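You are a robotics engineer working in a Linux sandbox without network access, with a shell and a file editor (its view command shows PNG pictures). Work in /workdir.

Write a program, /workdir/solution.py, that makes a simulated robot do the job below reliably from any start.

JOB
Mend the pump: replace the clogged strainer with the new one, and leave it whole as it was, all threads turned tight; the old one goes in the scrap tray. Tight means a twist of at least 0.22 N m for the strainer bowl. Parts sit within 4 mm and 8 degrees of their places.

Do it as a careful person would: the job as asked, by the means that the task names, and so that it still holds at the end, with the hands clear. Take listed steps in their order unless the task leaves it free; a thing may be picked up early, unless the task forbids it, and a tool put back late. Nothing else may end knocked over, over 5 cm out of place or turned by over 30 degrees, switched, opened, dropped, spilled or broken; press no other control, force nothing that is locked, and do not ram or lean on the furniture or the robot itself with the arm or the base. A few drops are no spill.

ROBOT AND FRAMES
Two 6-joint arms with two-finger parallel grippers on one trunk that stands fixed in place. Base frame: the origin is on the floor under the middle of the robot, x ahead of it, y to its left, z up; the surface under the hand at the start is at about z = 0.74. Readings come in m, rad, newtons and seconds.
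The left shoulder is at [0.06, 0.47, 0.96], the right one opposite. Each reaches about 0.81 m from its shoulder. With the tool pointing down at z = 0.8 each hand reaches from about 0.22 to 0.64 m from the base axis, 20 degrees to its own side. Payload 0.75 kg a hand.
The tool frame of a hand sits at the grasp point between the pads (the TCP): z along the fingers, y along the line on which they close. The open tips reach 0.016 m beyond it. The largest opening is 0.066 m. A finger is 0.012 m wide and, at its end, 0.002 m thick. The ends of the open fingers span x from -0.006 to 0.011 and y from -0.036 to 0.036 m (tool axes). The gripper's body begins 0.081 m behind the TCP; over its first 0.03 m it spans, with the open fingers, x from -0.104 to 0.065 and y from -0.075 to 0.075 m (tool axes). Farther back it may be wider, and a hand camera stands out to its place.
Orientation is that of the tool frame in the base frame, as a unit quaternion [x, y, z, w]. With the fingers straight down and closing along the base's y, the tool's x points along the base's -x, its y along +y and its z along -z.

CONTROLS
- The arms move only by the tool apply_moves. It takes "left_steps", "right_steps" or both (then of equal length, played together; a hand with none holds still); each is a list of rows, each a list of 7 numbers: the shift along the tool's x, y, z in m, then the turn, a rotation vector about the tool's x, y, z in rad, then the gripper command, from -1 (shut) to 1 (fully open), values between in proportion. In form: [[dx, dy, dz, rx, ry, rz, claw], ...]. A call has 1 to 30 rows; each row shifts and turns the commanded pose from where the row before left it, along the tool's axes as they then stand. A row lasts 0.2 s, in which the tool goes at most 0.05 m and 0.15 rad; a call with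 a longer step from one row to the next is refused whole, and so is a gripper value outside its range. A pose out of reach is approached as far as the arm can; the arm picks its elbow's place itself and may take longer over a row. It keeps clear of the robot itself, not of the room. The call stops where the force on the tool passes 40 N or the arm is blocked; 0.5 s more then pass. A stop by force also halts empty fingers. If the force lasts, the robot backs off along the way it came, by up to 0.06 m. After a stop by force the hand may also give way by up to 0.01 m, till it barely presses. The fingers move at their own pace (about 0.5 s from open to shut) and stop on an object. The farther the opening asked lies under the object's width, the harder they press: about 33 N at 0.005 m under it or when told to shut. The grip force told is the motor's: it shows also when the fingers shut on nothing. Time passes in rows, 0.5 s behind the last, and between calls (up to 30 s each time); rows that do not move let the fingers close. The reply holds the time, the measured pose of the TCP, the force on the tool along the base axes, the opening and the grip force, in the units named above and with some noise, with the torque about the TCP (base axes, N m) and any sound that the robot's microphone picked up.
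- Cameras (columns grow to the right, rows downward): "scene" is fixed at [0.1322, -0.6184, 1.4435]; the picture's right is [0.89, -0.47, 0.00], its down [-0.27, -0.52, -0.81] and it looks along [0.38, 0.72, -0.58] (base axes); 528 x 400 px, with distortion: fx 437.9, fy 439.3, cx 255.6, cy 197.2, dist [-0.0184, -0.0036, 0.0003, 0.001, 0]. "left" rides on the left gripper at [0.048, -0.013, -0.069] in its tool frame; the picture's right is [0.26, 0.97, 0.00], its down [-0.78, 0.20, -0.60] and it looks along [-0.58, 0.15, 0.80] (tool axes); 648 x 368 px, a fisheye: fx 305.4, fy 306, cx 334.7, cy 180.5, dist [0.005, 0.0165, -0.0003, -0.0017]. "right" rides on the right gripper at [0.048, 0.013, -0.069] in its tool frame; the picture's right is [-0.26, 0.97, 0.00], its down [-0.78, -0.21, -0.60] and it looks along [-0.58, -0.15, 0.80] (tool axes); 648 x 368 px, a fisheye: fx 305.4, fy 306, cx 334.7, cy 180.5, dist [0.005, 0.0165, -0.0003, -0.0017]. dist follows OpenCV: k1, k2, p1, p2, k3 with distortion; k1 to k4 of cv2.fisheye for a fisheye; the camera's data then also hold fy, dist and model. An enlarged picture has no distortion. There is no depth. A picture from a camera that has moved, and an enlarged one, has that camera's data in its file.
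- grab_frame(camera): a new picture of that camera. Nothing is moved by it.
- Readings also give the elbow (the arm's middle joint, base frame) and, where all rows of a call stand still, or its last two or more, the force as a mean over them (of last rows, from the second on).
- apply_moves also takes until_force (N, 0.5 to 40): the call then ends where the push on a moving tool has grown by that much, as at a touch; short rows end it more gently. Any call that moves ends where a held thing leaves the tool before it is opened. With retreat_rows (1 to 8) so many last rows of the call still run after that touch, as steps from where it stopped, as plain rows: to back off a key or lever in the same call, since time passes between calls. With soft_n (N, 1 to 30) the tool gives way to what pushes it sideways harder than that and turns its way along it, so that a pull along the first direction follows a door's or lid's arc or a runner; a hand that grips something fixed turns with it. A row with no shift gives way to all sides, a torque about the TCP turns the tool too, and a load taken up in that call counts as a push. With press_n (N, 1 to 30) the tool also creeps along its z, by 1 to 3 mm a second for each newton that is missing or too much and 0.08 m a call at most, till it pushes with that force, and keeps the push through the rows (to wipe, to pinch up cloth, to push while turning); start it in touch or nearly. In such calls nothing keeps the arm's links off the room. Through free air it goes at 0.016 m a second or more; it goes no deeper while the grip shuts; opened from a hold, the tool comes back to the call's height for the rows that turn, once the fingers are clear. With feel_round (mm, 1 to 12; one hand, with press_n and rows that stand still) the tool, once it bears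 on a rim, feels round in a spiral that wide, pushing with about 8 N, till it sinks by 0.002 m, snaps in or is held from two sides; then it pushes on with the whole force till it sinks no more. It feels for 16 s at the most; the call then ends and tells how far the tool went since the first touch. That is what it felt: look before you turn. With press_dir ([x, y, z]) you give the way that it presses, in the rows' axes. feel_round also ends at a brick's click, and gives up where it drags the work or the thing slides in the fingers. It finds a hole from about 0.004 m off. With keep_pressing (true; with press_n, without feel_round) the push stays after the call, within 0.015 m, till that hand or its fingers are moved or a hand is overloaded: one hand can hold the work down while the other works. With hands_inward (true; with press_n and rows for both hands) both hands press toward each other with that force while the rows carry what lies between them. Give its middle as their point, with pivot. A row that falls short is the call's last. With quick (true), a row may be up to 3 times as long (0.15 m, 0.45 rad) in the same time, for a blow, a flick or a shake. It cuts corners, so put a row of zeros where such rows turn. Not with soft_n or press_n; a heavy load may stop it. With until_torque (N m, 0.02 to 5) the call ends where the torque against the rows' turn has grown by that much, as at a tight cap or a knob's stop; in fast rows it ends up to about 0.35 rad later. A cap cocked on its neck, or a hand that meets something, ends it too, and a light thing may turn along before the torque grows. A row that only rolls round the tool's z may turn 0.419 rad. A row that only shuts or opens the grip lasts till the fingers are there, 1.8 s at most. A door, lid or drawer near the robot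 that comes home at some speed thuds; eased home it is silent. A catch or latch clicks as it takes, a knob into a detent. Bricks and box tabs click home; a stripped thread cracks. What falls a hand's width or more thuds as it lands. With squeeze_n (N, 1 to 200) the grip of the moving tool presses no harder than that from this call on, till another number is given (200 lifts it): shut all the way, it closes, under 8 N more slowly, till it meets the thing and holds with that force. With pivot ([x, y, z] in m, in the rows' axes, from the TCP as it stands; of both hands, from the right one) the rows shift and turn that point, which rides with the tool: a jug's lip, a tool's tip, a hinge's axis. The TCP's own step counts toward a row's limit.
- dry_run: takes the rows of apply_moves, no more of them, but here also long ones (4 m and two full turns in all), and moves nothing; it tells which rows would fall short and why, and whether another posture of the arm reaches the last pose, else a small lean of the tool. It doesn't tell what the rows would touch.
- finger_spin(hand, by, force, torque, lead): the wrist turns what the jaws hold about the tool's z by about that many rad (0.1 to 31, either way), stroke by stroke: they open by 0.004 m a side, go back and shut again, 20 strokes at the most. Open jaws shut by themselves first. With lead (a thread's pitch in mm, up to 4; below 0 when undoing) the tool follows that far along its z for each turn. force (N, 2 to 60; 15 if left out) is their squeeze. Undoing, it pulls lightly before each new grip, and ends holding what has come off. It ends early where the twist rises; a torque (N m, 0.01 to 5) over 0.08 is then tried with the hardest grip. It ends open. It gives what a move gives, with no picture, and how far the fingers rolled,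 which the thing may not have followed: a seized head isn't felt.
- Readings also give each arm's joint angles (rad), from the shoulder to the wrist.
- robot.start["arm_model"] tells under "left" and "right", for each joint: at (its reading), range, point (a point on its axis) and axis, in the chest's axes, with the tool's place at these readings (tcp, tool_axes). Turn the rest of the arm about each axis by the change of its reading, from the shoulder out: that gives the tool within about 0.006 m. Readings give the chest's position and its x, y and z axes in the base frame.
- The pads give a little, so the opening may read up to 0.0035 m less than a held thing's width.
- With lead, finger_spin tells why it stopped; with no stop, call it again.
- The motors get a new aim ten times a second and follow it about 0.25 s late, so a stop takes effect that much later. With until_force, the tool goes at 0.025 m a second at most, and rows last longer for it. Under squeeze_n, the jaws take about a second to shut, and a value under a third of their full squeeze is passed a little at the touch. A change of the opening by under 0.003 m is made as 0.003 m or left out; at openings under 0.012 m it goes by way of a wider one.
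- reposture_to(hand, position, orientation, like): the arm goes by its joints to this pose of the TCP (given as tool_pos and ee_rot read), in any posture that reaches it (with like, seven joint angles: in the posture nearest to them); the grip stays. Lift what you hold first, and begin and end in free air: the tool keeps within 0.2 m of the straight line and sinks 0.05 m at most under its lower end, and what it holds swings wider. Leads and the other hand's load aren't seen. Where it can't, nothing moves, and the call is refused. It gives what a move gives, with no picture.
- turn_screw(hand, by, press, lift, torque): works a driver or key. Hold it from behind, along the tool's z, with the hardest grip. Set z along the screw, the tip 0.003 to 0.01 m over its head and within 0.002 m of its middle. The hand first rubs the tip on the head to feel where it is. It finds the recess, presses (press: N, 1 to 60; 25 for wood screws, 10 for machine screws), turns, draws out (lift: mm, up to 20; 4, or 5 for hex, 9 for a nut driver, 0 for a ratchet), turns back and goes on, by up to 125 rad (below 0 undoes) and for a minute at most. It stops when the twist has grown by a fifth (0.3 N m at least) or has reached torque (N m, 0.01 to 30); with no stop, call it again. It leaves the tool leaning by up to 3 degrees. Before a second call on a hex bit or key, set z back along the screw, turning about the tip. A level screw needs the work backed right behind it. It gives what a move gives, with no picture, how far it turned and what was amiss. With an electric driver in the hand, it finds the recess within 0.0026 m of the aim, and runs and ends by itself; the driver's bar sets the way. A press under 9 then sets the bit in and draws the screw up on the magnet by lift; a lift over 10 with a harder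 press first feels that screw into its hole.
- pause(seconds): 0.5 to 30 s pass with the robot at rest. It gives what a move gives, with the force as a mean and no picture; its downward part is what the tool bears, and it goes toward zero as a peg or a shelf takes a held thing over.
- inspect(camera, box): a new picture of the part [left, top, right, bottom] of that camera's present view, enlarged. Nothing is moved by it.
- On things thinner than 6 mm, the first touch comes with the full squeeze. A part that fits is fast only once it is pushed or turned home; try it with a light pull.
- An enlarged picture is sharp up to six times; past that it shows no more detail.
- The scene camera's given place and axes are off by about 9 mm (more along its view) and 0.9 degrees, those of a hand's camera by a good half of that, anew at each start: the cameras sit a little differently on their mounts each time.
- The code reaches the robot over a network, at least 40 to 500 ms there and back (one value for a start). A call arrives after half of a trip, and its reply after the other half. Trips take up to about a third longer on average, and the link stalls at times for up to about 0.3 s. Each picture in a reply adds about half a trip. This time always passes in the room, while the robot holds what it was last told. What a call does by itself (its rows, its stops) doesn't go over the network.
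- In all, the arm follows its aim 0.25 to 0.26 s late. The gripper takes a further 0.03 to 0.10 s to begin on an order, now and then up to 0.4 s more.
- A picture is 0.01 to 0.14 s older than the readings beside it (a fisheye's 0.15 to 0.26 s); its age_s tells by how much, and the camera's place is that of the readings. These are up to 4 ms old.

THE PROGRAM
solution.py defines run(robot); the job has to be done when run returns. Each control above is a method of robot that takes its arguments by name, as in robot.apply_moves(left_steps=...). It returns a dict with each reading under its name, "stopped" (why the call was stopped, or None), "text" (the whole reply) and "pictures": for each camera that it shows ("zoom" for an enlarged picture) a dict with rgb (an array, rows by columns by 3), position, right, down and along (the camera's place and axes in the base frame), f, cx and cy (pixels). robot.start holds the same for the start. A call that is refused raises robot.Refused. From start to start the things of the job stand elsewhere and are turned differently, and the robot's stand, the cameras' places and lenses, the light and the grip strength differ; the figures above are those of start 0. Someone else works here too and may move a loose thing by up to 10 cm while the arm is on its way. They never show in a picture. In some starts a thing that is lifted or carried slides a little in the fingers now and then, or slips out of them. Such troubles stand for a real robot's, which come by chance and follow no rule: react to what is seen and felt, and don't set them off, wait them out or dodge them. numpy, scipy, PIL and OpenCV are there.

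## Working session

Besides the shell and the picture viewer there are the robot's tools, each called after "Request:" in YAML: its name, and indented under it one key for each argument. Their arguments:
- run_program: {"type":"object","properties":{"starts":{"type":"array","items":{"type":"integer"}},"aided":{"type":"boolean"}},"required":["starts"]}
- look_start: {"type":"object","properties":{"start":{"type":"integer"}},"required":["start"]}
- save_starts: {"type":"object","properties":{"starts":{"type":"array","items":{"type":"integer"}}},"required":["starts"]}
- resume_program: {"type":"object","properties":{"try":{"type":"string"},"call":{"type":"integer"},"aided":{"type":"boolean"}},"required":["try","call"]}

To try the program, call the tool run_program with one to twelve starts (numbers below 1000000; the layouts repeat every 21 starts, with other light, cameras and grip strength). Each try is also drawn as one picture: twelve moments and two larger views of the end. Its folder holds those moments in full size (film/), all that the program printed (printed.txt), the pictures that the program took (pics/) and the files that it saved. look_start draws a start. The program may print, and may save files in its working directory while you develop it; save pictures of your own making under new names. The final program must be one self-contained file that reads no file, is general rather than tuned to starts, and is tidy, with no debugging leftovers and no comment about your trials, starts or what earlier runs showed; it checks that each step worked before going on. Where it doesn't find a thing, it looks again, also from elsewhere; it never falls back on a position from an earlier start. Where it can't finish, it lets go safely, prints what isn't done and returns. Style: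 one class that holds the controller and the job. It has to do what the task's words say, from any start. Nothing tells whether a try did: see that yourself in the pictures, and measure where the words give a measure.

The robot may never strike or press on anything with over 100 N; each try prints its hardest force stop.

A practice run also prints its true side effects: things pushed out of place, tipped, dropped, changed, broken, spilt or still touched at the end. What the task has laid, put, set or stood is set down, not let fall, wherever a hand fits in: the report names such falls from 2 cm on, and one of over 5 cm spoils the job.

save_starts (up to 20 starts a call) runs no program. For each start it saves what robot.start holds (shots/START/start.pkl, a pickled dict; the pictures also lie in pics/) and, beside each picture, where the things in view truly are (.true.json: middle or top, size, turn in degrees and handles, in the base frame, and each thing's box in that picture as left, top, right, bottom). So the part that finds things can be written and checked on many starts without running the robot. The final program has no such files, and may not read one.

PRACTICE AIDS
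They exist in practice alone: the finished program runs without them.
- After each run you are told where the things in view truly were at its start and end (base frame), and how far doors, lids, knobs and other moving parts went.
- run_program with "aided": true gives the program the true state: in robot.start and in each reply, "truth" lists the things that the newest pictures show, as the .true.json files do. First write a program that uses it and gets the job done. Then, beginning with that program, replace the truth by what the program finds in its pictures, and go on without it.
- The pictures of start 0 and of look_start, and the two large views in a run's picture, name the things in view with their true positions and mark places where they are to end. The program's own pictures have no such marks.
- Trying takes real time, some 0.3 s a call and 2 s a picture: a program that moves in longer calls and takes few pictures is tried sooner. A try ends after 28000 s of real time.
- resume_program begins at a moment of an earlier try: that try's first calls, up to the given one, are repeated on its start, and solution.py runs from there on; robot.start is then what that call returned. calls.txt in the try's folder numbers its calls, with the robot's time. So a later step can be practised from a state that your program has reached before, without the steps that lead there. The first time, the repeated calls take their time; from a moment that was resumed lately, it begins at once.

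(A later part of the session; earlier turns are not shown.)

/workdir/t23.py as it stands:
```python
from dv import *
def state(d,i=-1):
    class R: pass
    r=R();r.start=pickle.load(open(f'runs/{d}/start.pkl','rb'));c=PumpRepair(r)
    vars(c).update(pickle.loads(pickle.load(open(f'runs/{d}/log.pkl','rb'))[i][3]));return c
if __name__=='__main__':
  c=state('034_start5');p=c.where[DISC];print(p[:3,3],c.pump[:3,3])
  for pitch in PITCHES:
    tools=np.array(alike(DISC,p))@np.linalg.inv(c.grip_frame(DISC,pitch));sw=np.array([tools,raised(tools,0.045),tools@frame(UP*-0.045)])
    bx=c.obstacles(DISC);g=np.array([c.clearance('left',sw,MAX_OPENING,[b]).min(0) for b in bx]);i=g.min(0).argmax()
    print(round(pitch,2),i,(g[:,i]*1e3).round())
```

```bash
cd /workdir && sed -n 790,1110p job.py
```

```text
        usable = (self.stretch(hand, swept) < REACH - 0.1 * spare) & (bend > 0.35 + spare) & (bend < 2.1 - spare)
        usable = (usable & (rolls > np.cos(MAX_ROLL - spare))).all(0)
        gap = self.clearance(hand, swept, gape(name) if name else MAX_OPENING, self.obstacles(name)).min(0)
        heading = (tools[:, 1, 1] - 1j * tools[:, 0, 1]) / ((wrist[0] - self.shoulder(hand)) @ [1, 1j, 0])
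        score = np.minimum(gap, 0.025) + 2 * np.minimum(gap - 0.003, 0) - 0.004 * abs(np.angle(heading * np.exp(-1j * veer)))
        usable &= gap > least + 0.025 * spare
        return tools[np.where(usable, score, -1).argmax()] if usable.any() else None

    def can_hold(self, name, pose, hold, least, spare=0.0):
        return self.stance(hold.hand, pose, grip_frame(name, hold), name, least, spare=spare) is not None

    def holds(self, name, poses, gaps=GAPS):
        """The holds with which a part can be taken or put at one of some poses, the simplest first."""
        if stands(poses[0]):
            ways = [(pitch, False) for pitch in PITCHES]
        else:
            gaps, ways = gaps[-2:], [(SLANT, False), *product(ACROSS, (False, True) if name == BOWL else (False,))]
        for least, way, hand in product(gaps, ways, sorted(SIDE, key=lambda hand: hand != self.main)):
            if any(self.can_hold(name, pose, Hold(hand, *way), least) for pose in poses):
                yield Hold(hand, *way)

    def free_spot(self, name, holds):
        """A bare place on the bench, well away from other parts, where a part can be reached in all of some holds.

        The part stands there, unless the first hold is across it. After a setback, tighter places will do."""
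        part, lies = PARTS[name], holds[0].pitch in ACROSS
        cells, room = GRID[::8, ::8].reshape(-1, 2), self.room(self.bare & ~self.tray)[::8, ::8].ravel()
        away = {other: np.linalg.norm(cells - pose[:2, 3], axis=1) for other, pose in [*self.where.items(), ('pump', self.pump)] if other != name}
        apart = np.min(list(away.values()), axis=0)
        score = np.minimum(room, 0.08) + np.minimum(apart, 0.11) - 0.15 * away['pump'] + np.minimum(away.get(self.shifted.get(name), 0), 0.25)
        if name not in (OLD, NEW):
            score += 0.1 * SIDE[self.main] * cells[:, 1]
        leeway = np.minimum(room - 0.01, apart - 0.028) - max(part.radius, lies * part.height / 2)
        usable = (cells - self.pump[:2, 3]) @ self.pump[:2, 0] < 0.08
        for hold in holds:
            usable &= np.linalg.norm(cells - self.shoulder(hold.hand)[:2], axis=1) < REACH + WRIST * abs(np.sin(hold.pitch))
        demands = [(0.012, least, 0.12) for least in GAPS[int(lies or holds[0].pitch < 0):2]]
        if self.setbacks:
            demands += [(0.0, GAPS[1], 0.12), (0.0, GAPS[2], 0.0)]
        for margin, least, spare in demands:
            roomy = usable & (leeway > margin)
            for cell in cells[roomy][np.argsort(-score[roomy])]:
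                laid = [lying(name, np.r_[cell, self.table], heading) for heading in np.arange(12 * lies) * np.pi / 6]
                for pose in laid or [frame([*cell, self.table + part.height])]:
                    if all(self.can_hold(name, pose, hold, least, spare) for hold in holds):
                        return pose
        return None

    def tray_spots(self):
        """Poses of the old strainer standing in the tray, from its middle outward."""
        cells, room = GRID[::4, ::4].reshape(-1, 2), self.room(self.tray)[::4, ::4].ravel()
        return [frame([*cells[i], self.table + TRAY_FLOOR + PARTS[OLD].height]) for i in np.argsort(-room)[:max((room > 0.034).sum(), 1)]]

    def within_reach(self, hand, tool, margin=0.0):
        """A tool pose drawn level toward the shoulder as far as the arm's length demands."""
        away = tool[:3, 3] - WRIST * tool[:3, 2] - self.shoulder(hand)
        excess = np.hypot(*away[:2]) - np.sqrt(max((REACH - margin) ** 2 - away[2] ** 2, 0.01))
        return frame(-max(excess, 0) * unit(away * [1, 1, 0])) @ tool

    def route(self, hand, start, goal):
        """A joint path from a posture to a pose that passes over everything on the bench."""
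        here, boxes, width, load = self.forward(hand, start)[0], self.obstacles(), self.width[hand], self.load(hand)
        if load:
            width = 2 * PARTS[self.held.name].radius
        ends = self.clearance(hand, np.array([here, goal]), width, boxes, load)
        best, best_gap = None, -np.inf
        for height in min(here[2, 3], goal[2, 3]) + np.arange(0, 0.33, 0.04):
            for margin in (0.0, 0.07, 0.14):
                vias = [self.within_reach(hand, raised(tool, max(height - tool[2, 3], 0)), margin) for tool in (here, goal)]
                corners = [start] + [self.posture(hand, tool) for tool in (*vias, goal)]
                if max(q[4] for q in corners[1:3]) > 2.15:
                    continue
                path = [start]
                for a, b in zip(corners, corners[1:]):
                    count = int(abs(b - a) @ [20, 20, 16, 9, 9, 9]) + 1
                    path += list(np.linspace(a, b, count + 1)[1:])
                tools = np.array([self.forward(hand, q)[0] for q in path])
                wanted = np.min([0.035 + 0 * tools[:, 0, 0]] + [end - 0.003 + 0.15 * np.linalg.norm((tools - tool)[:, :2, 3], axis=1)
                                                                for end, tool in zip(ends, (here, goal))], axis=0)
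                gaps = self.clearance(hand, tools, width, boxes, load)
                if (gaps >= wanted).all():
                    return path
                if gaps[gaps < wanted].min() > best_gap:
                    best, best_gap = path, gaps[gaps < wanted].min()
        if best_gap < min(0.004, *ends - 0.003):
            raise RuntimeError(f'the {hand} hand finds no clear way')
        return best

    def travel(self, hand, goal):
        """Go to a pose by a clear way, after sending the other arm home."""
        if self.busy not in (None, hand):
            self.go_home(self.busy)
        self.busy = hand
        self.follow(hand, self.route(hand, self.joints(hand), goal))

    def go_home(self, hand):
        self.travel(hand, downward([0.26, 0.47 * SIDE[hand], self.table + 0.36]))
        self.busy = None

    # ---- finding things

    def nearer(self, point):
        return min(SIDE, key=lambda hand: np.linalg.norm(self.shoulder(hand) - point))

    def veer(self):
        """The turn of the hand from its plainest stance, so that after a setback it sees things from another side."""
        return VEERS[self.setbacks % len(VEERS)] / 2

    def circle(self, hand, point):
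        """Bring a hand's camera over a point from one side after another, and yield at each."""
        if not self.held:
            self.width[hand] = MAX_OPENING
        for veer in VEERS:
            for pitch, distance in product(PITCHES, (0.22, 0.28, 0.34)):
                sight = np.linalg.inv(downward(np.zeros(3), 0.0, pitch) @ frame([0.25 * distance, 0, -distance]))
                tool = self.stance(hand, frame(point), sight, least=0.04, veer=veer + self.veer())
                if tool is not None:
                    self.travel(hand, tool)
                    yield
                    break

    def search(self, point, hand=None):
        """Yield a place and ever more wide pictures of it, first for a point and then for the whole bench, from near to far."""
        places = [np.array([x, y, point[2]]) for x, y in product((0.33, 0.57), np.arange(-2, 3) * 0.24)]
        places = [place for place in places if self.on_map(self.bare, self.patch(place, 0.12, 0.01)).mean() > 0.1]
        for place in [point, *sorted(places, key=lambda place: np.linalg.norm(place - point))]:
            looker, views = hand if hand and place is point else self.nearer(place), []
            for _ in self.circle(looker, place):
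                views.append(self.look(looker))
                yield place, views

    def found_standing(self, name, point, views):
        part = PARTS[name]
        heights = [part.height] + [part.height + PEG_BOARD] * (name == NEW)
        top, score = self.best_top(views, name, heights, self.patch(point, 0.14, 0.001))
        if score > 0.56:
            self.where[name] = frame(top)
        return score > 0.56

    def found_on_pump(self, name, views):
        """Whether pictures show a part beside the rod or on it: home, though the pump may have been moved, or stuck higher up."""
        part, foot = PARTS[name], self.pump[:3, 3]
        lowest = part.top + min(self.rise[name], THREAD_LENGTH) * (name == BOWL)
        home = self.best_top(views, name, [lowest], self.patch(foot, 0.12, 0.001))
        stuck = self.best_top(views, name, np.arange(lowest + 0.008, PARTS[SPRING].top + part.height + 0.005, 0.004), self.patch(foot, 0.04, 0.001))
        top, score = stuck if stuck[1] > home[1] + 0.03 and np.linalg.norm(stuck[0][:2] - foot[:2]) < 0.009 else home
        beside = self.best_top(views, name, [PUMP_HEAD + part.height], self.patch(foot, 0.06, 0.001))
        if name != BOWL and beside[1] > max(score, 0.56) and np.linalg.norm(beside[0][:2] - foot[:2]) > 0.02:
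            self.where[name] = frame(beside[0])
            return True
        if score < 0.56:
            return False
        if np.linalg.norm(top[:2] - foot[:2]) > 0.009:
            self.pump[:2, 3] = top[:2]
        self.rise[name] = round(top[2] - self.table - part.top, 4)
        del self.where[name]
        self.fitted.append(name)
        return True

    def found_lying(self, name, point, views):
        """Whether wide pictures show a part on its side, and enlarged ones bear that out."""
        hand = views[0].hand
        pose, score = self.best_lying(views, name, point, 0.15)
        if score < 0.3:
            return False
        close = [self.look_at(hand, name, pose, 0.03) for _ in self.circle(hand, middle_of(name, pose))]
        pose, score = self.best_lying(close, name, middle_of(name, pose), 0.015)
        found = score > (0.42 if name == SPRING else 0.48)
        if found:
            self.where[name] = pose
        return found

    def locate(self, name, hand=None):
        """Look for a loose part round the place where it was last: it may stand, lie or have dropped onto the pump."""
        last = np.r_[middle_of(name, self.where[name])[:2], self.table + PARTS[name].height]
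        at_pump = np.linalg.norm(last[:2] - self.pump[:2, 3]) < 0.06
        for place, views in self.search(last, self.main if at_pump else hand):
            if (at_pump or name == self.astray) and len(views) < 2:
                continue
            if (at_pump and place is last and self.found_on_pump(name, views) or self.found_standing(name, place, views)
                    or len(views) == len(VEERS) and self.found_lying(name, place, views)):
                return
        raise RuntimeError(f'the {name} is not to be seen')

    def locate_tray(self):
        for _, views in self.search(np.r_[GRID[self.tray].mean(0), self.table]):
            if len(views) > 1 and self.map_tray(views):
                return
        raise RuntimeError('the scrap tray is not to be seen')

    def measure(self, hand, name, guess):
        """The exact pose of a part that lies before the fingers."""
        view = self.look_at(hand, name, guess, 0.012)
        if stands(guess):
            # The spring's coils look alike, so that its outline tells little about its height.
            reach, spread = (0.002, 0.0015) if name == SPRING else (0.008, 0.004)
            pose, edges, colour = self.fit(view, name, guess, [0.012, 0.012, reach, 0, 0], [0.01, 0.01, spread, 0.002, 0.002])
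        else:
            pose, edges, colour = self.fit(view, name, guess, [0.004, 0.008, 0.008, 0.15, 0], [0.004, 0.01, 0.01, 0.1, 0.005 + 0.4 * abs(guess[2, 2])])
        if edges < 0.4 or stands(guess) and edges + 0.3 * colour < 0.62:
            self.astray = name
            raise RuntimeError(f'the {name} is not where it should be')
        return pose

    def measure_grip(self, least=0.35):
        """Measure how the held part lies in the fingers, since it may have slid; return its pose, or None if too little of its outline shows."""
        held = self.held
        view = self.look_at(held.hand, held.name, self.tool(held.hand) @ held.grip, 0.014)
        if held.name == SPRING:
            # Its bright sides stand out against the fingers.
            self.unhidden(view)[:] = 1
        guess = view.tool @ frame(held.grip[:3, 3] * [1, 0, 1], held.grip[:3, :3])
        fits = []
        for slide, tilt in [(0, 0), (0.012, 0), (0.024, 0), (0.007, 0.2), (0.007, -0.2)]:
            start = raised(guess, -slide) @ frame(np.zeros(3), turn([0, tilt, 0]))
            fits.append(self.fit(view, held.name, start, [0.005, 0.002, 0.008, 0, 0.09], [0.004, 0.002, 0.005, 0.01, 0.05]))
            if fits[-1][1] > 0.8:
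                break
        pose, edges, _ = max(fits, key=lambda fit: fit[1] + 0.15 * (fit is fits[0]))
        if edges < least:
            return None
        held.grip = np.linalg.inv(view.tool) @ pose
        return pose

    def shows(self, view, colour, point, radius):
        """Whether all that a picture shows of a round patch of the bench has the given colour."""
        grid = self.patch(point, radius, CELL)
        image, valid = self.flatten(view, 0, grid)
        valid &= np.linalg.norm(grid - point[:2], axis=-1) < radius
        return (self.tint(image, colour)[valid] < 0.3).sum() <= 0.1 * valid.sum()

    # ---- handling

    def check_grip(self):
        held = self.held
        if held and self.state[held.hand + '_opening'] < 2 * PARTS[held.name].radius - 0.008:
            middle = middle_of(held.name, self.tool(held.hand) @ held.grip)
            self.where[held.name] = frame([*middle[:2], self.table + PARTS[held.name].height])
            self.astray, self.held = held.name, None
            raise RuntimeError(f'the {held.name} slipped out of the fingers')

    def close_on(self, hand, name, pose):
        part = PARTS[name]
        self.set_width(hand, 0.0, part.squeeze)
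        if abs(self.state[hand + '_opening'] - 2 * part.radius + 0.001) > 0.004:
            self.let_go(hand)
            raise RuntimeError(f'the fingers missed the {name}')
        return np.linalg.inv(self.tool(hand)) @ pose

    def let_go(self, hand):
        self.held = None
        self.set_width(hand, self.gape)

    def hover(self, hand, name, tool):
        """The pose from which a part is measured before it is taken with the pose `tool`."""
        return self.within_reach(hand, tool @ frame(UP * (PARTS[name].pad - PARTS[name].depth - 0.032)), -0.004)

    def visit(self, name, pose, hold):
        """Bring the open fingers before a part and measure it; return its pose."""
        self.width[hold.hand] = self.gape = gape(name)
        self.travel(hold.hand, self.hover(hold.hand, name, pose @ np.linalg.inv(grip_frame(name, hold))))
        return self.measure(hold.hand, name, pose)

    def reach_for(self, name, pose, hold):
        """Put the open fingers round a part; return its pose."""
        hand, grip, pose = hold.hand, np.linalg.inv(grip_frame(name, hold)), self.visit(name, pose, hold)
        self.move(hand, pose @ grip @ frame(UP * (PARTS[name].pad - PARTS[name].depth - 0.022)), pose @ grip, step=0.007)
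        self.settle(hand, pose @ grip)
        return pose

    def facing(self, name, pose, hold):
        """Of the poses in which a part looks the same, the one that suits the roomiest stance for a hold."""
        tool = self.stance(hold.hand, pose, grip_frame(name, hold), name, veer=self.veer())
        if tool is None:
            raise RuntimeError(f'the {hold.hand} hand has no room for the {name}')
        return tool @ grip_frame(name, hold)

    def pick(self, name, hold):
        pose = self.where[name] = self.reach_for(name, self.facing(name, self.where[name], hold), hold)
        self.held = SimpleNamespace(name=name, hand=hold.hand, hold=hold, grip=self.close_on(hold.hand, name, pose))
        del self.where[name]
        self.move(hold.hand, raised(self.tool(hold.hand), 0.045), step=0.008)

    def put(self, spot, ground):
        """Set the held part down on a spot, unless that shows another ground than the one expected; tell whether it did."""
        held = self.held
        hand, name = held.hand, held.name
        spot = raised(self.facing(name, spot, held.hold), (self.pump[2, 3] - self.table) * (hand == self.main))
        self.travel(hand, self.within_reach(hand, raised(spot, 0.045) @ np.linalg.inv(held.grip)))
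        self.measure_grip()
        if ground and not self.shows(self.look(hand), ground, middle_of(name, spot), PARTS[name].radius + 0.012):
            return False
        tool = spot @ np.linalg.inv(held.grip)
        self.move(hand, raised(tool, 0.012), step=0.008)
        self.lower(hand, raised(tool, -0.002))
        self.where[name] = spot
        self.let_go(hand)
        self.move(hand, self.hover(hand, name, self.tool(hand)), step=0.007)
        self.where[name] = self.measure(hand, name, spot)
        return True

    def park(self, *holds):
        """Set the held part down on the bench, where it can be taken up again in all of some holds."""
        held = self.held
        for ground in ['bench'] * 4 + [None]:
            spot = self.free_spot(held.name, [held.hold, *holds])
            if spot is None:
                return False
            # The spot stays struck off unless the part comes to stand there.
            bare, self.bare = self.bare, self.bare & (np.linalg.norm(GRID - spot[:2, 3], axis=-1) > 0.03)
            if self.put(spot, ground):
                self.bare = bare
                return True
        return False

    def take(self, name, hold=None):
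        """Take a loose part from the bench in the hold asked for, or else in the simplest that reaches it."""
        self.locate(name, (hold or next(self.holds(name, [self.where[name]]), Hold(None))).hand)
        options = list(self.holds(name, [self.where[name]]))
        if not options:
            self.make_room(name)
```

```bash
cd /workdir && sed -n 1110,1440p job.py
```

```text
            self.make_room(name)
            options = list(self.holds(name, [self.where[name]], LAST_RESORTS))
        if not options:
            raise RuntimeError(f'neither hand can reach the {name}')
        self.pick(name, hold if hold in options else options[self.setbacks // 3 % len(options)])

    def make_room(self, name):
        """Break off to move the nearest loose neighbour of a hemmed-in part away, if there is one that has not been moved before."""
        gaps = {other: np.linalg.norm((pose - self.where[name])[:2, 3]) for other, pose in self.where.items()
                if other not in (name, *self.shifted) and not self.in_tray(other)}
        other = min(gaps, key=gaps.get, default=None)
        if other and gaps[other] < 0.18:
            self.shifted[other] = name
            self.todo.insert(0, ('move_away', other))
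            raise RuntimeError(f'the {other} is too near the {name}')

    def regrip(self, name, holds):
        """Get a part into one of some holds, by way of the bench if need be."""
        if not self.held:
            self.take(name)
        for _ in range(5):
            now = self.held.hold
            if now in holds:
                return
            steps = [Hold(hand, SLANT) for hand in sorted(SIDE, key=lambda hand: hand != now.hand)] if now.pitch in ACROSS else holds
            hold = next((hold for hold in steps if self.park(hold)), None)
            if not hold and (now.pitch == 0 or not self.park()):
                break
            self.take(name, hold)
        raise RuntimeError(f'the {name} could not be passed on')

    # ---- work on the rod

    def seat(self, name):
        """The pose of a part on the rod, facing the main arm, as high as it has been turned out or is stuck."""
        top = apply(self.pump, UP * (PARTS[name].top + self.rise[name]))
        return spun(frame(top), self.bearing(self.main, top))

    def note_rod(self, name, pose):
        """Place the pump by a part that was measured on its rod; a part that is not home tells only its own height."""
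        miss = (pose - self.seat(name))[:3, 3]
        if name != SPRING:
            trust = 1.0 if name == BOWL or np.hypot(*miss[:2]) > 0.002 else 0.35
            self.pump[:3, 3] += trust * miss * [1, 1, self.rise[name] == 0]
            self.pump[2, 3] = np.clip(self.pump[2, 3], self.table - 0.005, self.table + 0.005)
        if self.rise[name] and abs(miss[2]) > 0.003:
            self.rise[name] = max(self.rise[name] + miss[2], 0)

    def headroom(self, name):
        """How far above its seat a part is clear of the rod and of the other parts on it."""
        stack = max([ROD_TOP] + [PARTS[other].top for other in self.fitted if other != name])
        return self.pump[2, 3] + stack + 0.013 + PARTS[name].height - self.seat(name)[2, 3]

    def leaning(self, pose):
        """The tool pose for the held part, tipped about the part's foot as far as the arm's length demands."""
        held = self.held
        foot = apply(pose, UP * -PARTS[held.name].height)
        axis = unit(np.cross(UP, self.shoulder(held.hand) - foot))
        tools = np.array([frame(foot, turn(axis * lean)) @ frame(-foot) @ pose @ np.linalg.inv(held.grip) for lean in np.arange(0, 0.3, 0.003)])
        return tools[np.argmax(self.stretch(held.hand, tools) < REACH)]

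    def lift_off(self, pose):
        """Draw the held part, now at `pose`, straight up and off the rod."""
        name = self.held.name
        rise = self.seat(name)[2, 3] + self.headroom(name) - pose[2, 3]
        self.move(self.main, *[self.leaning(raised(pose, height)) for height in np.linspace(0, rise, 7)[1:]], step=0.006)

    def grip_fitted(self, name):
        """Close the main hand on the topmost part on the rod; return how that lies in the fingers."""
        self.wound = self.veer()
        pose = self.reach_for(name, spun(self.seat(name), self.wound), Hold(self.main))
        self.note_rod(name, pose)
        return self.close_on(self.main, name, pose)

    def pull_off(self, name):
        grip = self.grip_fitted(name)
        if name == BOWL:
            grip = self.unscrew()
        self.held = SimpleNamespace(name=name, hand=self.main, hold=Hold(self.main), grip=grip)
        self.fitted.remove(name)
        self.rise[name] = THREAD_LENGTH * (name == BOWL)
        self.lift_off(self.tool(self.main) @ grip)

    def on_cap(self, angle, lift=0.0):
        """The tool pose that holds the bowl on its thread, with the wrist wound by an angle."""
        grip = self.held.grip if self.held else grip_frame(BOWL)
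        return spun(raised(self.seat(BOWL), lift), angle) @ np.linalg.inv(grip)

    def turn_bowl(self, angle, lift):
        """Turn the gripped bowl, after a fresh grip where the wrist is at its end; return the twist against the turn."""
        hand = self.main
        if abs(self.wound + angle) > STROKE / 2 + 0.001:
            self.let_go(hand)
            winding = np.linspace(self.wound, -np.sign(angle) * STROKE / 2, 4)
            self.move(hand, *map(self.on_cap, winding))
            self.close_on(hand, BOWL, self.seat(BOWL))
            self.wound = winding[-1]
        self.wound += angle
        self.rise[BOWL] = np.clip(self.rise[BOWL] + angle * THREAD_LEAD, 0, THREAD_LENGTH)
        self.move(hand, self.on_cap(self.wound, lift))
        if self.state[hand + '_opening'] < 2 * PARTS[BOWL].radius - 0.004:
            raise RuntimeError('the fingers are working off the bowl')
        return -np.sign(angle) * self.state[hand + '_wrist_torque'][2]

    def unscrew(self):
        """Turn the gripped bowl out under a light pull until it follows the hand; return how it lies in the fingers."""
        hand, twist = self.main, 0.0
        for _ in range(60):
            if self.rise[BOWL] >= THREAD_LENGTH or (self.rise[BOWL] > 0.0013 and twist > ENOUGH):
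                self.move(hand, self.on_cap(self.wound, 0.009), step=0.002)
                if self.tool(hand)[2, 3] > self.on_cap(self.wound, 0.006)[2, 3]:
                    return grip_frame(BOWL)
                self.move(hand, self.on_cap(self.wound))
                self.rise[BOWL] -= STROKE / 4 * THREAD_LEAD
            twist = self.turn_bowl(STROKE / 8, 0.002 * (self.rise[BOWL] > THREAD_LENGTH - 0.002))
        raise RuntimeError('the bowl does not come free')

    def screw_down(self):
        """Turn the gripped bowl in, ever more gently, until it is tight or the fingers slide; return the highest twist."""
        twist = peak = turned = snug = 0.0
        while peak < TIGHT and snug < 0.7 and turned < 1.6 * THREAD_LENGTH / THREAD_LEAD:
            step = 0.03 if twist > SNUG else 0.2 if self.rise[BOWL] < 0.001 else STROKE / 8
            snug = snug + step if twist > SNUG else 0.0
            twist = self.turn_bowl(-step, -0.001)
            peak, turned = max(peak, twist), turned + step
        return peak

    def steer_down(self, seat, start, trim):
        """Lower the held part from a height to its seat, trimming the aim to keep its foot on the axis; ease it up if it catches."""
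        hand, foot = self.main, UP * -PARTS[self.held.name].height
        for height in [start + 0.003, *np.linspace(start, -0.002, int(start / 0.011) + 2)]:
            if self.lower(hand, frame(trim) @ self.leaning(raised(seat, height))) > 0.0055:
                self.move(hand, raised(self.tool(hand), 0.006), step=0.003)
                return
            miss = apply(self.tool(hand) @ self.held.grip - seat, foot)
            trim[:2] = np.clip(trim[:2] - 0.4 * miss[:2], -0.004, 0.004)

    def slide_on(self, name):
        """Put the held part on the rod; if it keeps catching, try a little beside the first aim, and then with a fresh grip."""
        hand, seat, start, trim = self.main, self.seat(name), self.headroom(name) - 0.005, np.zeros(3)
        self.travel(hand, self.leaning(raised(seat, start + 0.015)))
        if self.measure_grip() is None:
            raise RuntimeError(f'the {name} cannot be made out in the fingers')
        for attempt in 3 * self.setbacks + np.arange(3):
            aside = 0.0015 * (attempt > 1) * np.exp(2.4j * attempt)
            self.steer_down(frame([aside.real, aside.imag, 0]) @ seat, start, trim)
            self.measure_grip(least=0.75)
            miss = (self.tool(hand) @ self.held.grip - seat)[:3, 3]
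            if np.hypot(*miss[:2]) < 0.004 and miss[2] < 0.005:
                return
            start = min(max(miss[2], 0) + 0.02, self.headroom(name))
            if -self.held.grip[2, 2] < np.cos(MAX_SKEW):
                break
        self.lift_off(raised(seat, miss[2]))
        self.park()
        raise RuntimeError(f'the {name} did not go home on the rod')

    def check_seat(self, name):
        """Let go of a part on the rod and see from above how far it stands over its seat."""
        hand, seat = self.main, spun(self.seat(name), self.wound)
        self.let_go(hand)
        self.move(hand, self.hover(hand, name, self.tool(hand)), step=0.007)
        miss = (self.measure(hand, name, seat) - seat)[:3, 3]
        if np.hypot(*miss[:2]) > 0.005:
            raise RuntimeError(f'the {name} does not sit right')
        return miss[2]

    # ---- the job

    def calibrate_arm(self, hand):
        if not self.views:
            for either in SIDE:
                self.anchor(either)
            self.go_home('right')
        views = self.survey(hand)
        self.calibrate(hand, views)
        self.views += views

    def find_things(self, place):
        """Find the pump, the bare bench, the tray and the new strainer; after a setback, with pictures from elsewhere."""
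        if self.setbacks:
            for hand, side in SIDE.items():
                for yaw in np.arange(-1.2, 0.7, 0.45) + 0.15 * self.setbacks:
                    tool = downward([0.42, side * (0.36 - 0.08 * (self.setbacks % 3)), self.table + 0.36], side * yaw, 0.15)
                    self.travel(hand, self.within_reach(hand, tool))
                    self.views.append(self.look(hand))
        image = self.top_view(self.views)
        pump, score = self.best_pump(self.views, image)
        if score < 0.15:
            raise RuntimeError(f'the pump is not to be seen on the {place}')
        self.pump, self.main = pump, self.nearer(pump[:3, 3])
        self.map_bare(image)
        top, score = self.best_top(self.views, NEW, [PARTS[NEW].height, PARTS[NEW].height + PEG_BOARD])
        if score < 0.4 or not self.map_tray(self.views):
            raise RuntimeError(f'the new strainer or the scrap tray is not to be seen on the {place}')
        self.where[NEW], self.views = frame(top), []

    def set_aside(self, name):
        if name in self.fitted:
            self.pull_off(name)
        if self.held and not self.park():
            raise RuntimeError(f'there is no room for the {name} on the bench')

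    def move_away(self, name):
        if not self.held:
            self.take(name)
        self.set_aside(name)

    def in_tray(self, name):
        return name in self.where and self.on_map(self.room(self.tray), middle_of(name, self.where[name])) > 0.008

    def scrap(self, name):
        if name in self.fitted:
            self.pull_off(name)
        if self.in_tray(name):
            return
        spots = self.tray_spots()
        self.regrip(name, list(islice(self.holds(name, spots), 4)))
        spot = next(spot for least in GAPS for spot in spots if self.can_hold(name, spot, self.held.hold, least))
        if not self.put(spot, 'red'):
            self.park()
            self.locate_tray()
            raise RuntimeError('the scrap tray has been moved')

    def sits(self, name):
        """Whether a fresh look shows the topmost part on the rod in its seat."""
        seat = spun(self.seat(name), self.veer())
        return np.linalg.norm((self.visit(name, seat, Hold(self.main)) - seat)[:3, 3]) + self.rise[name] < 0.007

    def refit(self, name):
        """Build the stack up to a part; after a setback, see first that what is on the rod is still right."""
        top = self.fitted[-1] if self.fitted else None
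        if top == name or top and self.setbacks and not self.held and not self.sits(top):
            self.pull_off(top)
        for missing in STACK[len(self.fitted):STACK.index(name) + 1]:
            self.install(missing)

    def install(self, name):
        self.regrip(name, [Hold(self.main)])
        self.rise[name], self.wound = THREAD_LENGTH * (name == BOWL), 0.0
        self.slide_on(name)
        self.fitted.append(name)
        if name == BOWL:
            for _ in range(3):
                self.turn_bowl(-STROKE / 8, -0.002)
        if abs(self.check_seat(name)) > 0.005:
            raise RuntimeError(f'the {name} does not sit right')

    def tighten(self, name):
        if name not in self.fitted:
            self.refit(name)
        self.grip_fitted(name)
        twist = self.screw_down()
        height = self.rise[name] + self.check_seat(name)
        if height > 0.004:
            self.rise[name] = min(height, THREAD_LENGTH)
            self.pull_off(name)
            raise RuntimeError(f'the {name} has not run down its thread')
        if twist < ENOUGH:
            raise RuntimeError(f'the {name} is not tight')
        print(f'The {name} is tight with {twist:.2f} N m and stands {height * 1000:.1f} mm over its seat.')

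    def check_scrap(self, name):
        """See that the scrapped part is still in the tray, and put it back if not."""
        if not self.held:
            self.locate_tray()
            self.locate(name)
        self.scrap(name)

    def back_off(self):
        """Bring the working hand into free air."""
        hand = self.busy
        if self.held and self.held.name not in self.fitted:
            pose = self.tool(hand) @ self.held.grip
            if np.linalg.norm(pose[:2, 3] - self.pump[:2, 3]) < 0.02:
                self.lift_off(pose)
            else:
                self.move(hand, self.within_reach(hand, raised(self.tool(hand), 0.03)))
        elif hand:
            self.let_go(hand)
            if self.tool(hand)[2, 3] < self.table + 0.22:
                self.move(hand, self.within_reach(hand, self.tool(hand) @ frame(UP * -0.04)), step=0.01)

    def recover(self):
        """After a setback: back off, give up a grip that keeps failing, and find a part that has gone astray."""
        self.back_off()
        if self.held and self.setbacks % 3 == 0:
            self.park()
        name = self.astray
        if name:
            if name in self.fitted:
                self.fitted.remove(name)
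                self.where[name] = self.seat(name)
            self.locate(name)
            self.astray = None

    def leave(self):
        """Set down what is still held and take the hands clear, as far as each can be done."""
        for _ in range(3 if self.todo else 0):
            with suppress(Exception):
                self.back_off()
            with suppress(Exception):
                if not self.held or self.park():
                    break
        with suppress(Exception):
            if self.busy:
                self.go_home(self.busy)

    def run(self):
        while self.todo and self.setbacks <= RETRIES:
            step, subject = self.todo[0]
            try:
                if self.setbacks:
                    self.recover()
                getattr(self, step)(subject)
                self.todo, self.setbacks = self.todo[1:], 0
            except Exception as trouble:
                self.setbacks += 1
                print(f'Setback: {trouble}.')
        self.leave()
        left = ', '.join(f'{step.replace("_", " ")} ({subject})' for step, subject in self.todo)
        print(f'Not done: {left}.' if left else 'The pump is mended and the old strainer is in the scrap tray.')


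def run(robot):
    PumpRepair(robot).run()
```

```bash
cd /workdir && ls -d */ | head -30; ls -d tries/066* 2>/dev/null; cat dev_rand.py | head -60; cat t37.py | head -30
```

```text
__pycache__/
pics/
runs/
shots/
src/
src_bak1/
src_bak2/
src_bak3/
src_bak4/
start0/
import sys,io,contextlib
sys.path.insert(0,'/workdir')
from dv import *
class X(D):
    def follow(c,hand,path):
        h=c.held
        if h and h.hand==hand and h.name not in c.fitted and not c.setbacks and h.name not in c.did and len(path)>5 and c.todo[0][0]!='move_away':
            if c.rng.uniform()<len(path)*c.rate:
                c.did.add(h.name);k=c.rng.integers(2,len(path));D.follow(c,hand,path[:k])
                print('  INJECT drop',h.name,middle_of(h.name,c.tool(hand)@h.grip).round(3).tolist())
                c.set_width(hand,c.gape);c.robot.pause(seconds=1);c.set_width(hand,0.0,PARTS[h.name].squeeze)
                path=path[k-1:]
        return D.follow(c,hand,path)
def run(robot):
    out=open('log.txt','w',buffering=1)
    with contextlib.redirect_stdout(out):
        c=X(robot);c.did=set();c.rate=0.007;c.rng=np.random.default_rng(int(robot.start['left_tool_pos'][0]*1e4)+2)
        c.run()
    print(''.join(l[:110] for l in open('log.txt') if l.startswith(('  INJ','Setb','The b','Not','BUG')) or 'Error' in l)[-1500:])
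from t23 import *
ims=[]
for d in sys.argv[1:]:
    c=state(d)
    st,views,*_=pickle.load(open(f'runs/{d}/survey.pkl','rb'))
    for v in views: v.rgb=cv2.imdecode(v.rgb,1)
    im=c.top_view(views).copy() if 0 else PumpRepair.top_view(c,views).copy()
    ov=im.copy();ov[~c.bare]=ov[~c.bare]//3;ov[c.tray]=(255,0,0)
    for n,p in c.where.items():
        u=((p[:2,3]-GRID[0,0])/CELL).astype(int);cv2.circle(ov,(int(u[1]),int(u[0])),int(PARTS[n].radius/CELL),(0,255,0),1)
    ims.append(np.hstack([im[::-1,::-1],ov[::-1,::-1]])[...,::-1])
cv2.imwrite('pics/a.png',np.vstack(ims))
```

```bash
cd /workdir && ls runs | tail -12; for s in 73 76 72; do echo == $s; grep -v '^ *$' runs/066_start$s/log.txt | cut -c1-170 | tail -32; done; cat dv.py | head -80
```

```text
064_start65
065_start65
066_start68
066_start69
066_start71
066_start72
066_start73
066_start74
066_start75
066_start76
066_start77
066_start78
== 73
    fit#33 spring q=0.70 c=0.30 d=[2.3 2.  7.4] [-1. -0.] true[ 0.9 -0.1 -5.2] tilt 1
    fit#34 spring q=0.45 c=0.20 d=[1.1 0.9 1.9] [0.8 0. ] true[ -0.7  -0.3 -22.7] tilt 1
    fit#35 spring q=0.50 c=0.21 d=[3.4 1.8 4.1] [-0.7  0. ] true[ 2.2 -1.5 -4.2] tilt 1
    fit#36 spring q=0.72 c=0.20 d=[1.3 0.6 4.1] [2.4 0. ] true[-1.4 -0.1 -3.3] tilt 1
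    feet 1.2,0.0 0.0,1.0 -1.5,-1.4 1.2,0.5 0.9,-0.3
    fit#37 spring q=0.80 c=0.30 d=[-0.9  0.2  1.7] [ 0.3 -0. ] true[-1.7  0.1 -1.1] tilt 1
    fit#38 spring q=0.70 c=0.40 d=[1.7 1.9 8.1] [ 0.5 -0.1] true[ 1.4 -0.2 -6.6] tilt 1
    fit#39 spring q=0.54 c=0.11 d=[3.5 1.5 5. ] [-0.3 -0. ] true[  2.6  -1.6 -21.7] tilt 1
    fit#40 spring q=0.63 c=0.36 d=[3.1 2.  3.2] [-0.7 -0. ] true[ 3.  -1.3 -7.2] tilt 1
    fit#41 spring q=0.67 c=0.29 d=[3.  0.6 1.6] [-0.1 -0. ] true[ 1.4 -1.8 -7.6] tilt 1
    fit#42 spring q=0.80 c=0.55 d=[-0.6 -0.6  0.3] [-0.  0.] true[-2.2  0.6  0.1] tilt 0
[421] t=1173 refit bowl
[421] t=1173 locate bowl left
    top bowl [258.76 295.55 869.  ] 0.59 n=1
[424] t=1181 pick bowl Hold(hand='left', pitch=0.0, at_foot=False)
    fit#43 bowl q=0.73 c=0.55 d=[-0.2 -0.9  0.1] [-0.  0.] true[-1.9  0.8  0.1] tilt 0
[432] t=1201 slide_on bowl
    fit#44 bowl q=0.95 c=0.58 d=[ 0.5  0.5 -0.3] [-0. -0.] true[-1.7  0.9 -0.8] tilt 1
    feet 0.2,-0.7 -0.0,0.7 -0.1,0.8 0.3,-0.4 0.9,-0.2 -1.2,-0.2 0.2,-0.5 0.4,0.3 0.8,-0.8 0.6,0.2 -0.3,0.9 0.4,0.0 1.0,-0.2
    fit#45 bowl q=0.88 c=0.68 d=[ 0.3  0.5 -0.1] [0.5 0.1] true[-1.5  0.8 -0.2] tilt 0
    fit#46 bowl q=0.75 c=0.02 d=[1.9 1.1 0. ] [-0.  0.] true[-2.4 -1.3 -0.1] tilt 0
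[458] t=1259 tighten bowl
    fit#47 bowl q=0.89 c=0.20 d=[-0.7 -0.2  0.2] [-0.  0.] true[-2.  1.  0.] tilt 0
    tw -0.01/0 0.07/0 0.07/-0 0.00/0 -0.05/-0 0.01/0 -0.03/0 0.07/-1 0.03/-0 0.05/-0 0.06/-1 0.15/-0 0.04/-0 0.07/-1 0.01/-1 -0.02/0 0.01/0 0.04/1 0.09/0 0.08/-0 0.09/-0 
    fit#48 bowl q=0.81 c=0.03 d=[ 1.3  1.6 -0.1] [-0.  0.] true[-2.6 -1.1 -0.3] tilt 0
The bowl is tight with 0.69 N m and stands -0.1 mm over its seat.
[524] t=1436 check_scrap old strainer
[524] t=1436 locate_tray 
[531] t=1458 locate old strainer
    top old strainer [477.02  14.89 810.  ] 0.86 n=1
[534] t=1466 scrap old strainer
The pump is mended and the old strainer is in the scrap tray.
== 76
    fit#37 spring q=0.60 c=0.41 d=[2.6 1.  7.6] [-2.6 -0. ] true[ 2.7 -0.5 -5. ] tilt 0
    fit#38 spring q=0.55 c=0.23 d=[5.6 1.9 7.3] [-1.7 -0. ] true[  5.8  -0.9 -17.3] tilt 0
    fit#39 spring q=0.49 c=0.43 d=[-2.5  0.2  7.7] [-2.3 -0.1] true[-0.8  0.2  0.5] tilt 0
    fit#40 spring q=0.62 c=0.44 d=[2.5 1.  2. ] [ 1.8 -0. ] true[ 2.2 -0.2 -5.1] tilt 0
    feet 0.8,0.1 -1.0,0.4 0.6,-0.4 1.1,-0.7 0.3,0.1
    fit#41 spring q=0.75 c=0.47 d=[ 0.5  0.2 -1.3] [-0.1  0.1] true[ 1.4 -0.2 -3.7] tilt 0
    fit#42 spring q=0.60 c=0.40 d=[ 1.8 -0.   8. ] [-0.1 -0. ] true[ 2.4 -1.  -6.3] tilt 0
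    fit#43 spring q=0.55 c=0.18 d=[5.7 2.2 7.6] [-1.5 -0. ] true[  6.9  -0.7 -18.7] tilt 0
    fit#44 spring q=0.70 c=0.32 d=[2.4 1.  5.9] [-1.3  0. ] true[ 4.4 -0.8 -4.1] tilt 0
    fit#45 spring q=0.62 c=0.44 d=[1.8 1.1 3.6] [ 1.9 -0. ] true[ 2.2  0.4 -5.5] tilt 0
    fit#46 spring q=0.78 c=0.54 d=[-0.8  1.3 -0.2] [0. 0.] true[ 0.1  0.8 -1.6] tilt 0
[396] t=986 refit bowl
[396] t=986 locate bowl left
    top bowl [383.39 440.2  869.  ] 0.67 n=1
[399] t=994 pick bowl Hold(hand='left', pitch=0.0, at_foot=False)
    fit#47 bowl q=0.80 c=0.97 d=[-0.1 -0.1 -0.9] [0. 0.] true[-0.8  0.1 -0.9] tilt 0
[406] t=1011 slide_on bowl
    fit#48 bowl q=0.95 c=0.96 d=[ 0.   0.4 -0.1] [0.1 0.3] true[ 0.5  0.1 -1.8] tilt 0
    feet 0.2,-0.3 1.0,-0.7 -1.3,1.1 0.2,-0.3 0.3,0.3 0.3,1.2 -0.2,-0.1 -0.5,-0.3 0.4,0.1 0.7,0.6 0.1,-0.7 -1.0,-0.3 -0.0,0.1
    fit#49 bowl q=0.94 c=0.96 d=[-0.   0.5 -0. ] [0.1 0.2] true[ 0.   0.1 -1.2] tilt 0
    fit#50 bowl q=0.94 c=0.95 d=[ 0.5  1.5 -0.2] [-0.   0.1] true[ 1.  -1.1 -1.5] tilt 0
[432] t=1065 tighten bowl
    fit#51 bowl q=0.89 c=0.97 d=[-0.3 -0.   0.2] [0. 0.] true[-0.1  0.4 -1.1] tilt 0
    tw -0.01/0 0.07/0 0.02/-0 0.04/1 -0.03/0 -0.06/1 -0.07/1 0.10/-0 0.09/0 0.07/0 -0.01/0 -0.04/1 0.03/0 0.02/-0 0.04/0 -0.01/-0 -0.05/-0 0.07/0 -0.10/0 0.01/-0 0.01/-0 
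    fit#52 bowl q=0.90 c=0.96 d=[ 0.7  1.9 -0.1] [-0.  0.] true[ 0.5 -1.6 -1.5] tilt 0
The bowl is tight with 0.75 N m and stands -0.1 mm over its seat.
[496] t=1225 check_scrap old strainer
[496] t=1225 locate_tray 
[505] t=1256 locate old strainer
    top old strainer [331.9  -49.13 810.  ] 0.88 n=1
[508] t=1262 scrap old strainer
The pump is mended and the old strainer is in the scrap tray.
== 72
Setback: neither hand can reach the spring.
[849] t=2321 recover 
[850] t=2324 refit spring
    fit#64 sealing disc q=0.99 c=0.74 d=[ 0.1 -0.3 -0. ] [-0.  0.] true[-7.1  1.4  0.2] tilt 0
[854] t=2335 locate spring None
    top spring [397.42 418.44 764.  ] 0.21 n=1
    top spring [398.42 421.44 764.  ] 0.20 n=2
    top spring [398.42 421.44 764.  ] 0.20 n=3
    lying spring 0.39 [401.42 420.44 751.8 ] head 44 ([0.406, 0.423, 0.752], 62.0, 90)
    lying spring 0.49 [400.42 422.44 751.8 ] head 147 ([0.406, 0.423, 0.752], 62.0, 90)
Setback: neither hand can reach the spring.
[873] t=2386 recover 
[874] t=2388 refit spring
    fit#65 sealing disc q=0.99 c=0.78 d=[-0.  -0.8  0.1] [-0.  0.] true[-7.2  0.9  0.4] tilt 0
[878] t=2401 locate spring None
    top spring [394.42 417.44 764.  ] 0.24 n=1
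    top spring [397.42 415.44 764.  ] 0.24 n=2
    top spring [399.42 421.44 764.  ] 0.20 n=3
    lying spring 0.40 [400.42 420.44 751.8 ] head 50 ([0.406, 0.423, 0.752], 62.0, 90)
    lying spring 0.52 [397.42 418.44 751.8 ] head 150 ([0.406, 0.423, 0.752], 62.0, 90)
Setback: neither hand can reach the spring.
[897] t=2451 recover 
[898] t=2454 refit spring
    fit#66 sealing disc q=0.99 c=0.88 d=[-0.1 -0.2 -0.1] [-0. -0.] true[-7.2  1.7  0.2] tilt 0
[902] t=2464 locate spring None
    top spring [397.42 420.44 764.  ] 0.19 n=1
    top spring [396.42 418.44 764.  ] 0.23 n=2
    top spring [396.42 420.44 764.  ] 0.19 n=3
    lying spring 0.39 [403.42 422.44 751.8 ] head 40 ([0.406, 0.423, 0.752], 62.0, 90)
    lying spring 0.52 [400.42 422.44 751.8 ] head 148 ([0.406, 0.423, 0.752], 62.0, 90)
Setback: neither hand can reach the spring.
Not done: refit (spring), refit (bowl), tighten (bowl), check scrap (old strainer).
import sys,pickle,copy,time,traceback
sys.path.insert(0,'/workdir')
import job
from job import *
np.set_printoptions(precision=2,suppress=True,linewidth=200)
TRUE={BOWL:'strainer bowl',DISC:'sealing disc',OLD:'clogged strainer',NEW:'new strainer',SPRING:'spring'}
class Spy:
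    def __init__(s,robot,start=None):
        s.r=robot;s.start=start or robot.start;s.n=0;s.truth={};s.Refused=robot.Refused;s.t=0
    def __getattr__(s,k):
        def f(**a):
            s.n+=1
            r=getattr(s.r,k)(**a);s.t=r.get('time_s',s.t)
            for t in r.get('truth',[]): s.truth[t['name']]=t
            txt=[l for l in r['text'].split('\n') if any(w in l.lower() for w in('sound','heard','stopp','left the','leaves','slip','short'))]
            if r.get('stopped') or txt: print(f'  !! call {s.n} t={s.t} {k}',' | '.join(txt)[:200] or r['stopped'][:200])
            return r
        return f
KEYS=['offsets','command','mount','camera','width','table','table_tint','bare','pump','tray','main','where','fitted','held','busy']
class D(PumpRepair):
    verbose=True
    def __init__(c,robot,resume=None):
        now=robot.start;c.log=[];c.nf=0
        start=pickle.load(open(f'/workdir/runs/{resume}/start.pkl','rb')) if resume else now
        pickle.dump(dict(start),open('start.pkl','wb'))
        PumpRepair.__init__(c,Spy(robot,start))
        if resume:
            c.state.update(now)
            log=pickle.load(open(f'/workdir/runs/{resume}/log.pkl','rb'))
            e=min(reversed(log),key=lambda e:abs(e[0]-now['time_s']));print('resume',e[0],now['time_s'],e[2])
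            c.robot.n=e[1]
            for k,v in pickle.loads(e[3]).items(): setattr(c,k,v)
            if not isinstance(c.rise,dict): c.rise={n:c.rise*(n==BOWL) for n in PARTS}
            c.log=[x for x in log if x[0]<=e[0]]
            if not isinstance(c.shifted,dict): c.shifted={}
            if c.held and not hasattr(c.held,'hold'): c.held.hold=Hold(c.held.hand,c.held.pitch)
    def mark(c,tag):
        c.log.append((c.state['time_s'],c.robot.n,tag,pickle.dumps({k:v for k,v in vars(c).items() if k not in('robot','state','log','nf','views')})))
        pickle.dump(c.log,open('log.pkl','wb'))
        print(f'[{c.robot.n}] t={c.state["time_s"]:.0f} {tag}')
    def fit(c,view,name,pose,reach,spread):
        r=PumpRepair.fit(c,view,name,pose,reach,spread);f=r[0]
        l=np.linalg.inv(view.tool)@f;d=np.linalg.inv(pose)@f
        t=c.robot.truth.get(TRUE[name]);ts=''
        if t: ts=f" true{((f[:3,3]-np.r_[t['centre'][:2],t['foot_top_z'][1]])*1e3).round(1)} tilt {t['tilt']}"
        print(f'    fit#{c.nf} {name} q={r[1]:.2f} c={r[2]:.2f} d={(d[:3,3]*1e3).round(1)} {np.degrees(d[:2,2]).round(1)}{ts}')
        im=view.rgb.copy()
        for p in c.trace(view,name,f)[1]:
            if np.abs(p).max()<5000: cv2.circle(im,tuple(np.round(p*16).astype(int)),28,(0,255,0),-1,cv2.LINE_AA,4)
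        cv2.imwrite(f'fit{c.nf:02d}.jpg',cv2.resize(im[...,::-1],(324,324),interpolation=cv2.INTER_AREA))
        pickle.dump((c.pack(view),name,pose,reach,spread,r,t),open(f'fit{c.nf:02d}.pkl','wb'));c.nf+=1
        return r
    def pack(c,view):
        v=copy.copy(view);v.cache={};v.rgb=cv2.imencode('.jpg',view.rgb,[1,96,cv2.IMWRITE_JPEG_SAMPLING_FACTOR,cv2.IMWRITE_JPEG_SAMPLING_FACTOR_444])[1];return v
    def best_top(c,views,name,heights,grid=GRID):
        r=PumpRepair.best_top(c,views,name,heights,grid);print(f'    top {name} {r[0]*1e3} {r[1]:.2f} n={len(views)}')
        if len(views)<10: pickle.dump(([c.pack(v) for v in views],name,heights,grid[0,0],r,dict(c.robot.truth)),open(f'top{c.robot.n}.pkl','wb'))
        return r
    def best_lying(c,views,name,point,reach):
        r=PumpRepair.best_lying(c,views,name,point,reach);t=c.robot.truth.get(TRUE[name])
        if r[0] is not None: print(f'    lying {name} {r[1]:.2f} {middle_of(name,r[0])*1e3} head {np.degrees(np.arctan2(r[0][1,2],r[0][0,2])):.0f}',t and (t['centre'],t['yaw'],t['tilt']))
        pickle.dump(([c.pack(v) for v in views],name,point,reach,r,dict(c.robot.truth),{k:v for k,v in vars(c).items() if k not in('robot','state','log','views')}),open(f'lie{c.robot.n}.pkl','wb'))
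        return r
    def best_pump(c,views,image):
        r=PumpRepair.best_pump(c,views,image);print(f'    pump {r[0][:3,3]*1e3} {np.degrees(np.arctan2(r[0][1,0],r[0][0,0])):.0f} {r[1]:.2f}');return r
    def top_view(c,views):
        pickle.dump((dict(c.robot.start),[c.pack(v) for v in views],c.offsets,c.camera,c.mount,c.robot.truth),open('survey.pkl','wb'))
        return PumpRepair.top_view(c,views)
    def calibrate(c,hand,views):
        PumpRepair.calibrate(c,hand,views);print('  cal',hand,np.degrees(c.offsets[hand]),c.camera[hand][:3,3]*1e3,c.mount[hand][:3,3]*1e3)
    def st(c,tag,hand=None):
        h=hand or c.main;s=c.state
        print(f'    {tag} t={s["time_s"]:.1f} at {c.tool(h)[:3,3]*1e3} q6={c.joints(h)[5]:.3f} F={s[h+"_contact_force"]} T={s[h+"_wrist_torque"]} op={s[h+"_opening"]} {s[h+"_grasp_force"]}')
    def move(c,hand,*goals,**k):
        r=PumpRepair.move(c,hand,*goals,**k)
        e=(c.tool(hand)[:3,3]-goals[-1][:3,3])*1e3
        if np.abs(e[:2]).max()>3 or abs(e[2])>5: print(f'      move err {e} F={c.state[hand+"_contact_force"]}')
        return r
    def lower(c,hand,goal):
        r=PumpRepair.lower(c,hand,goal)
```

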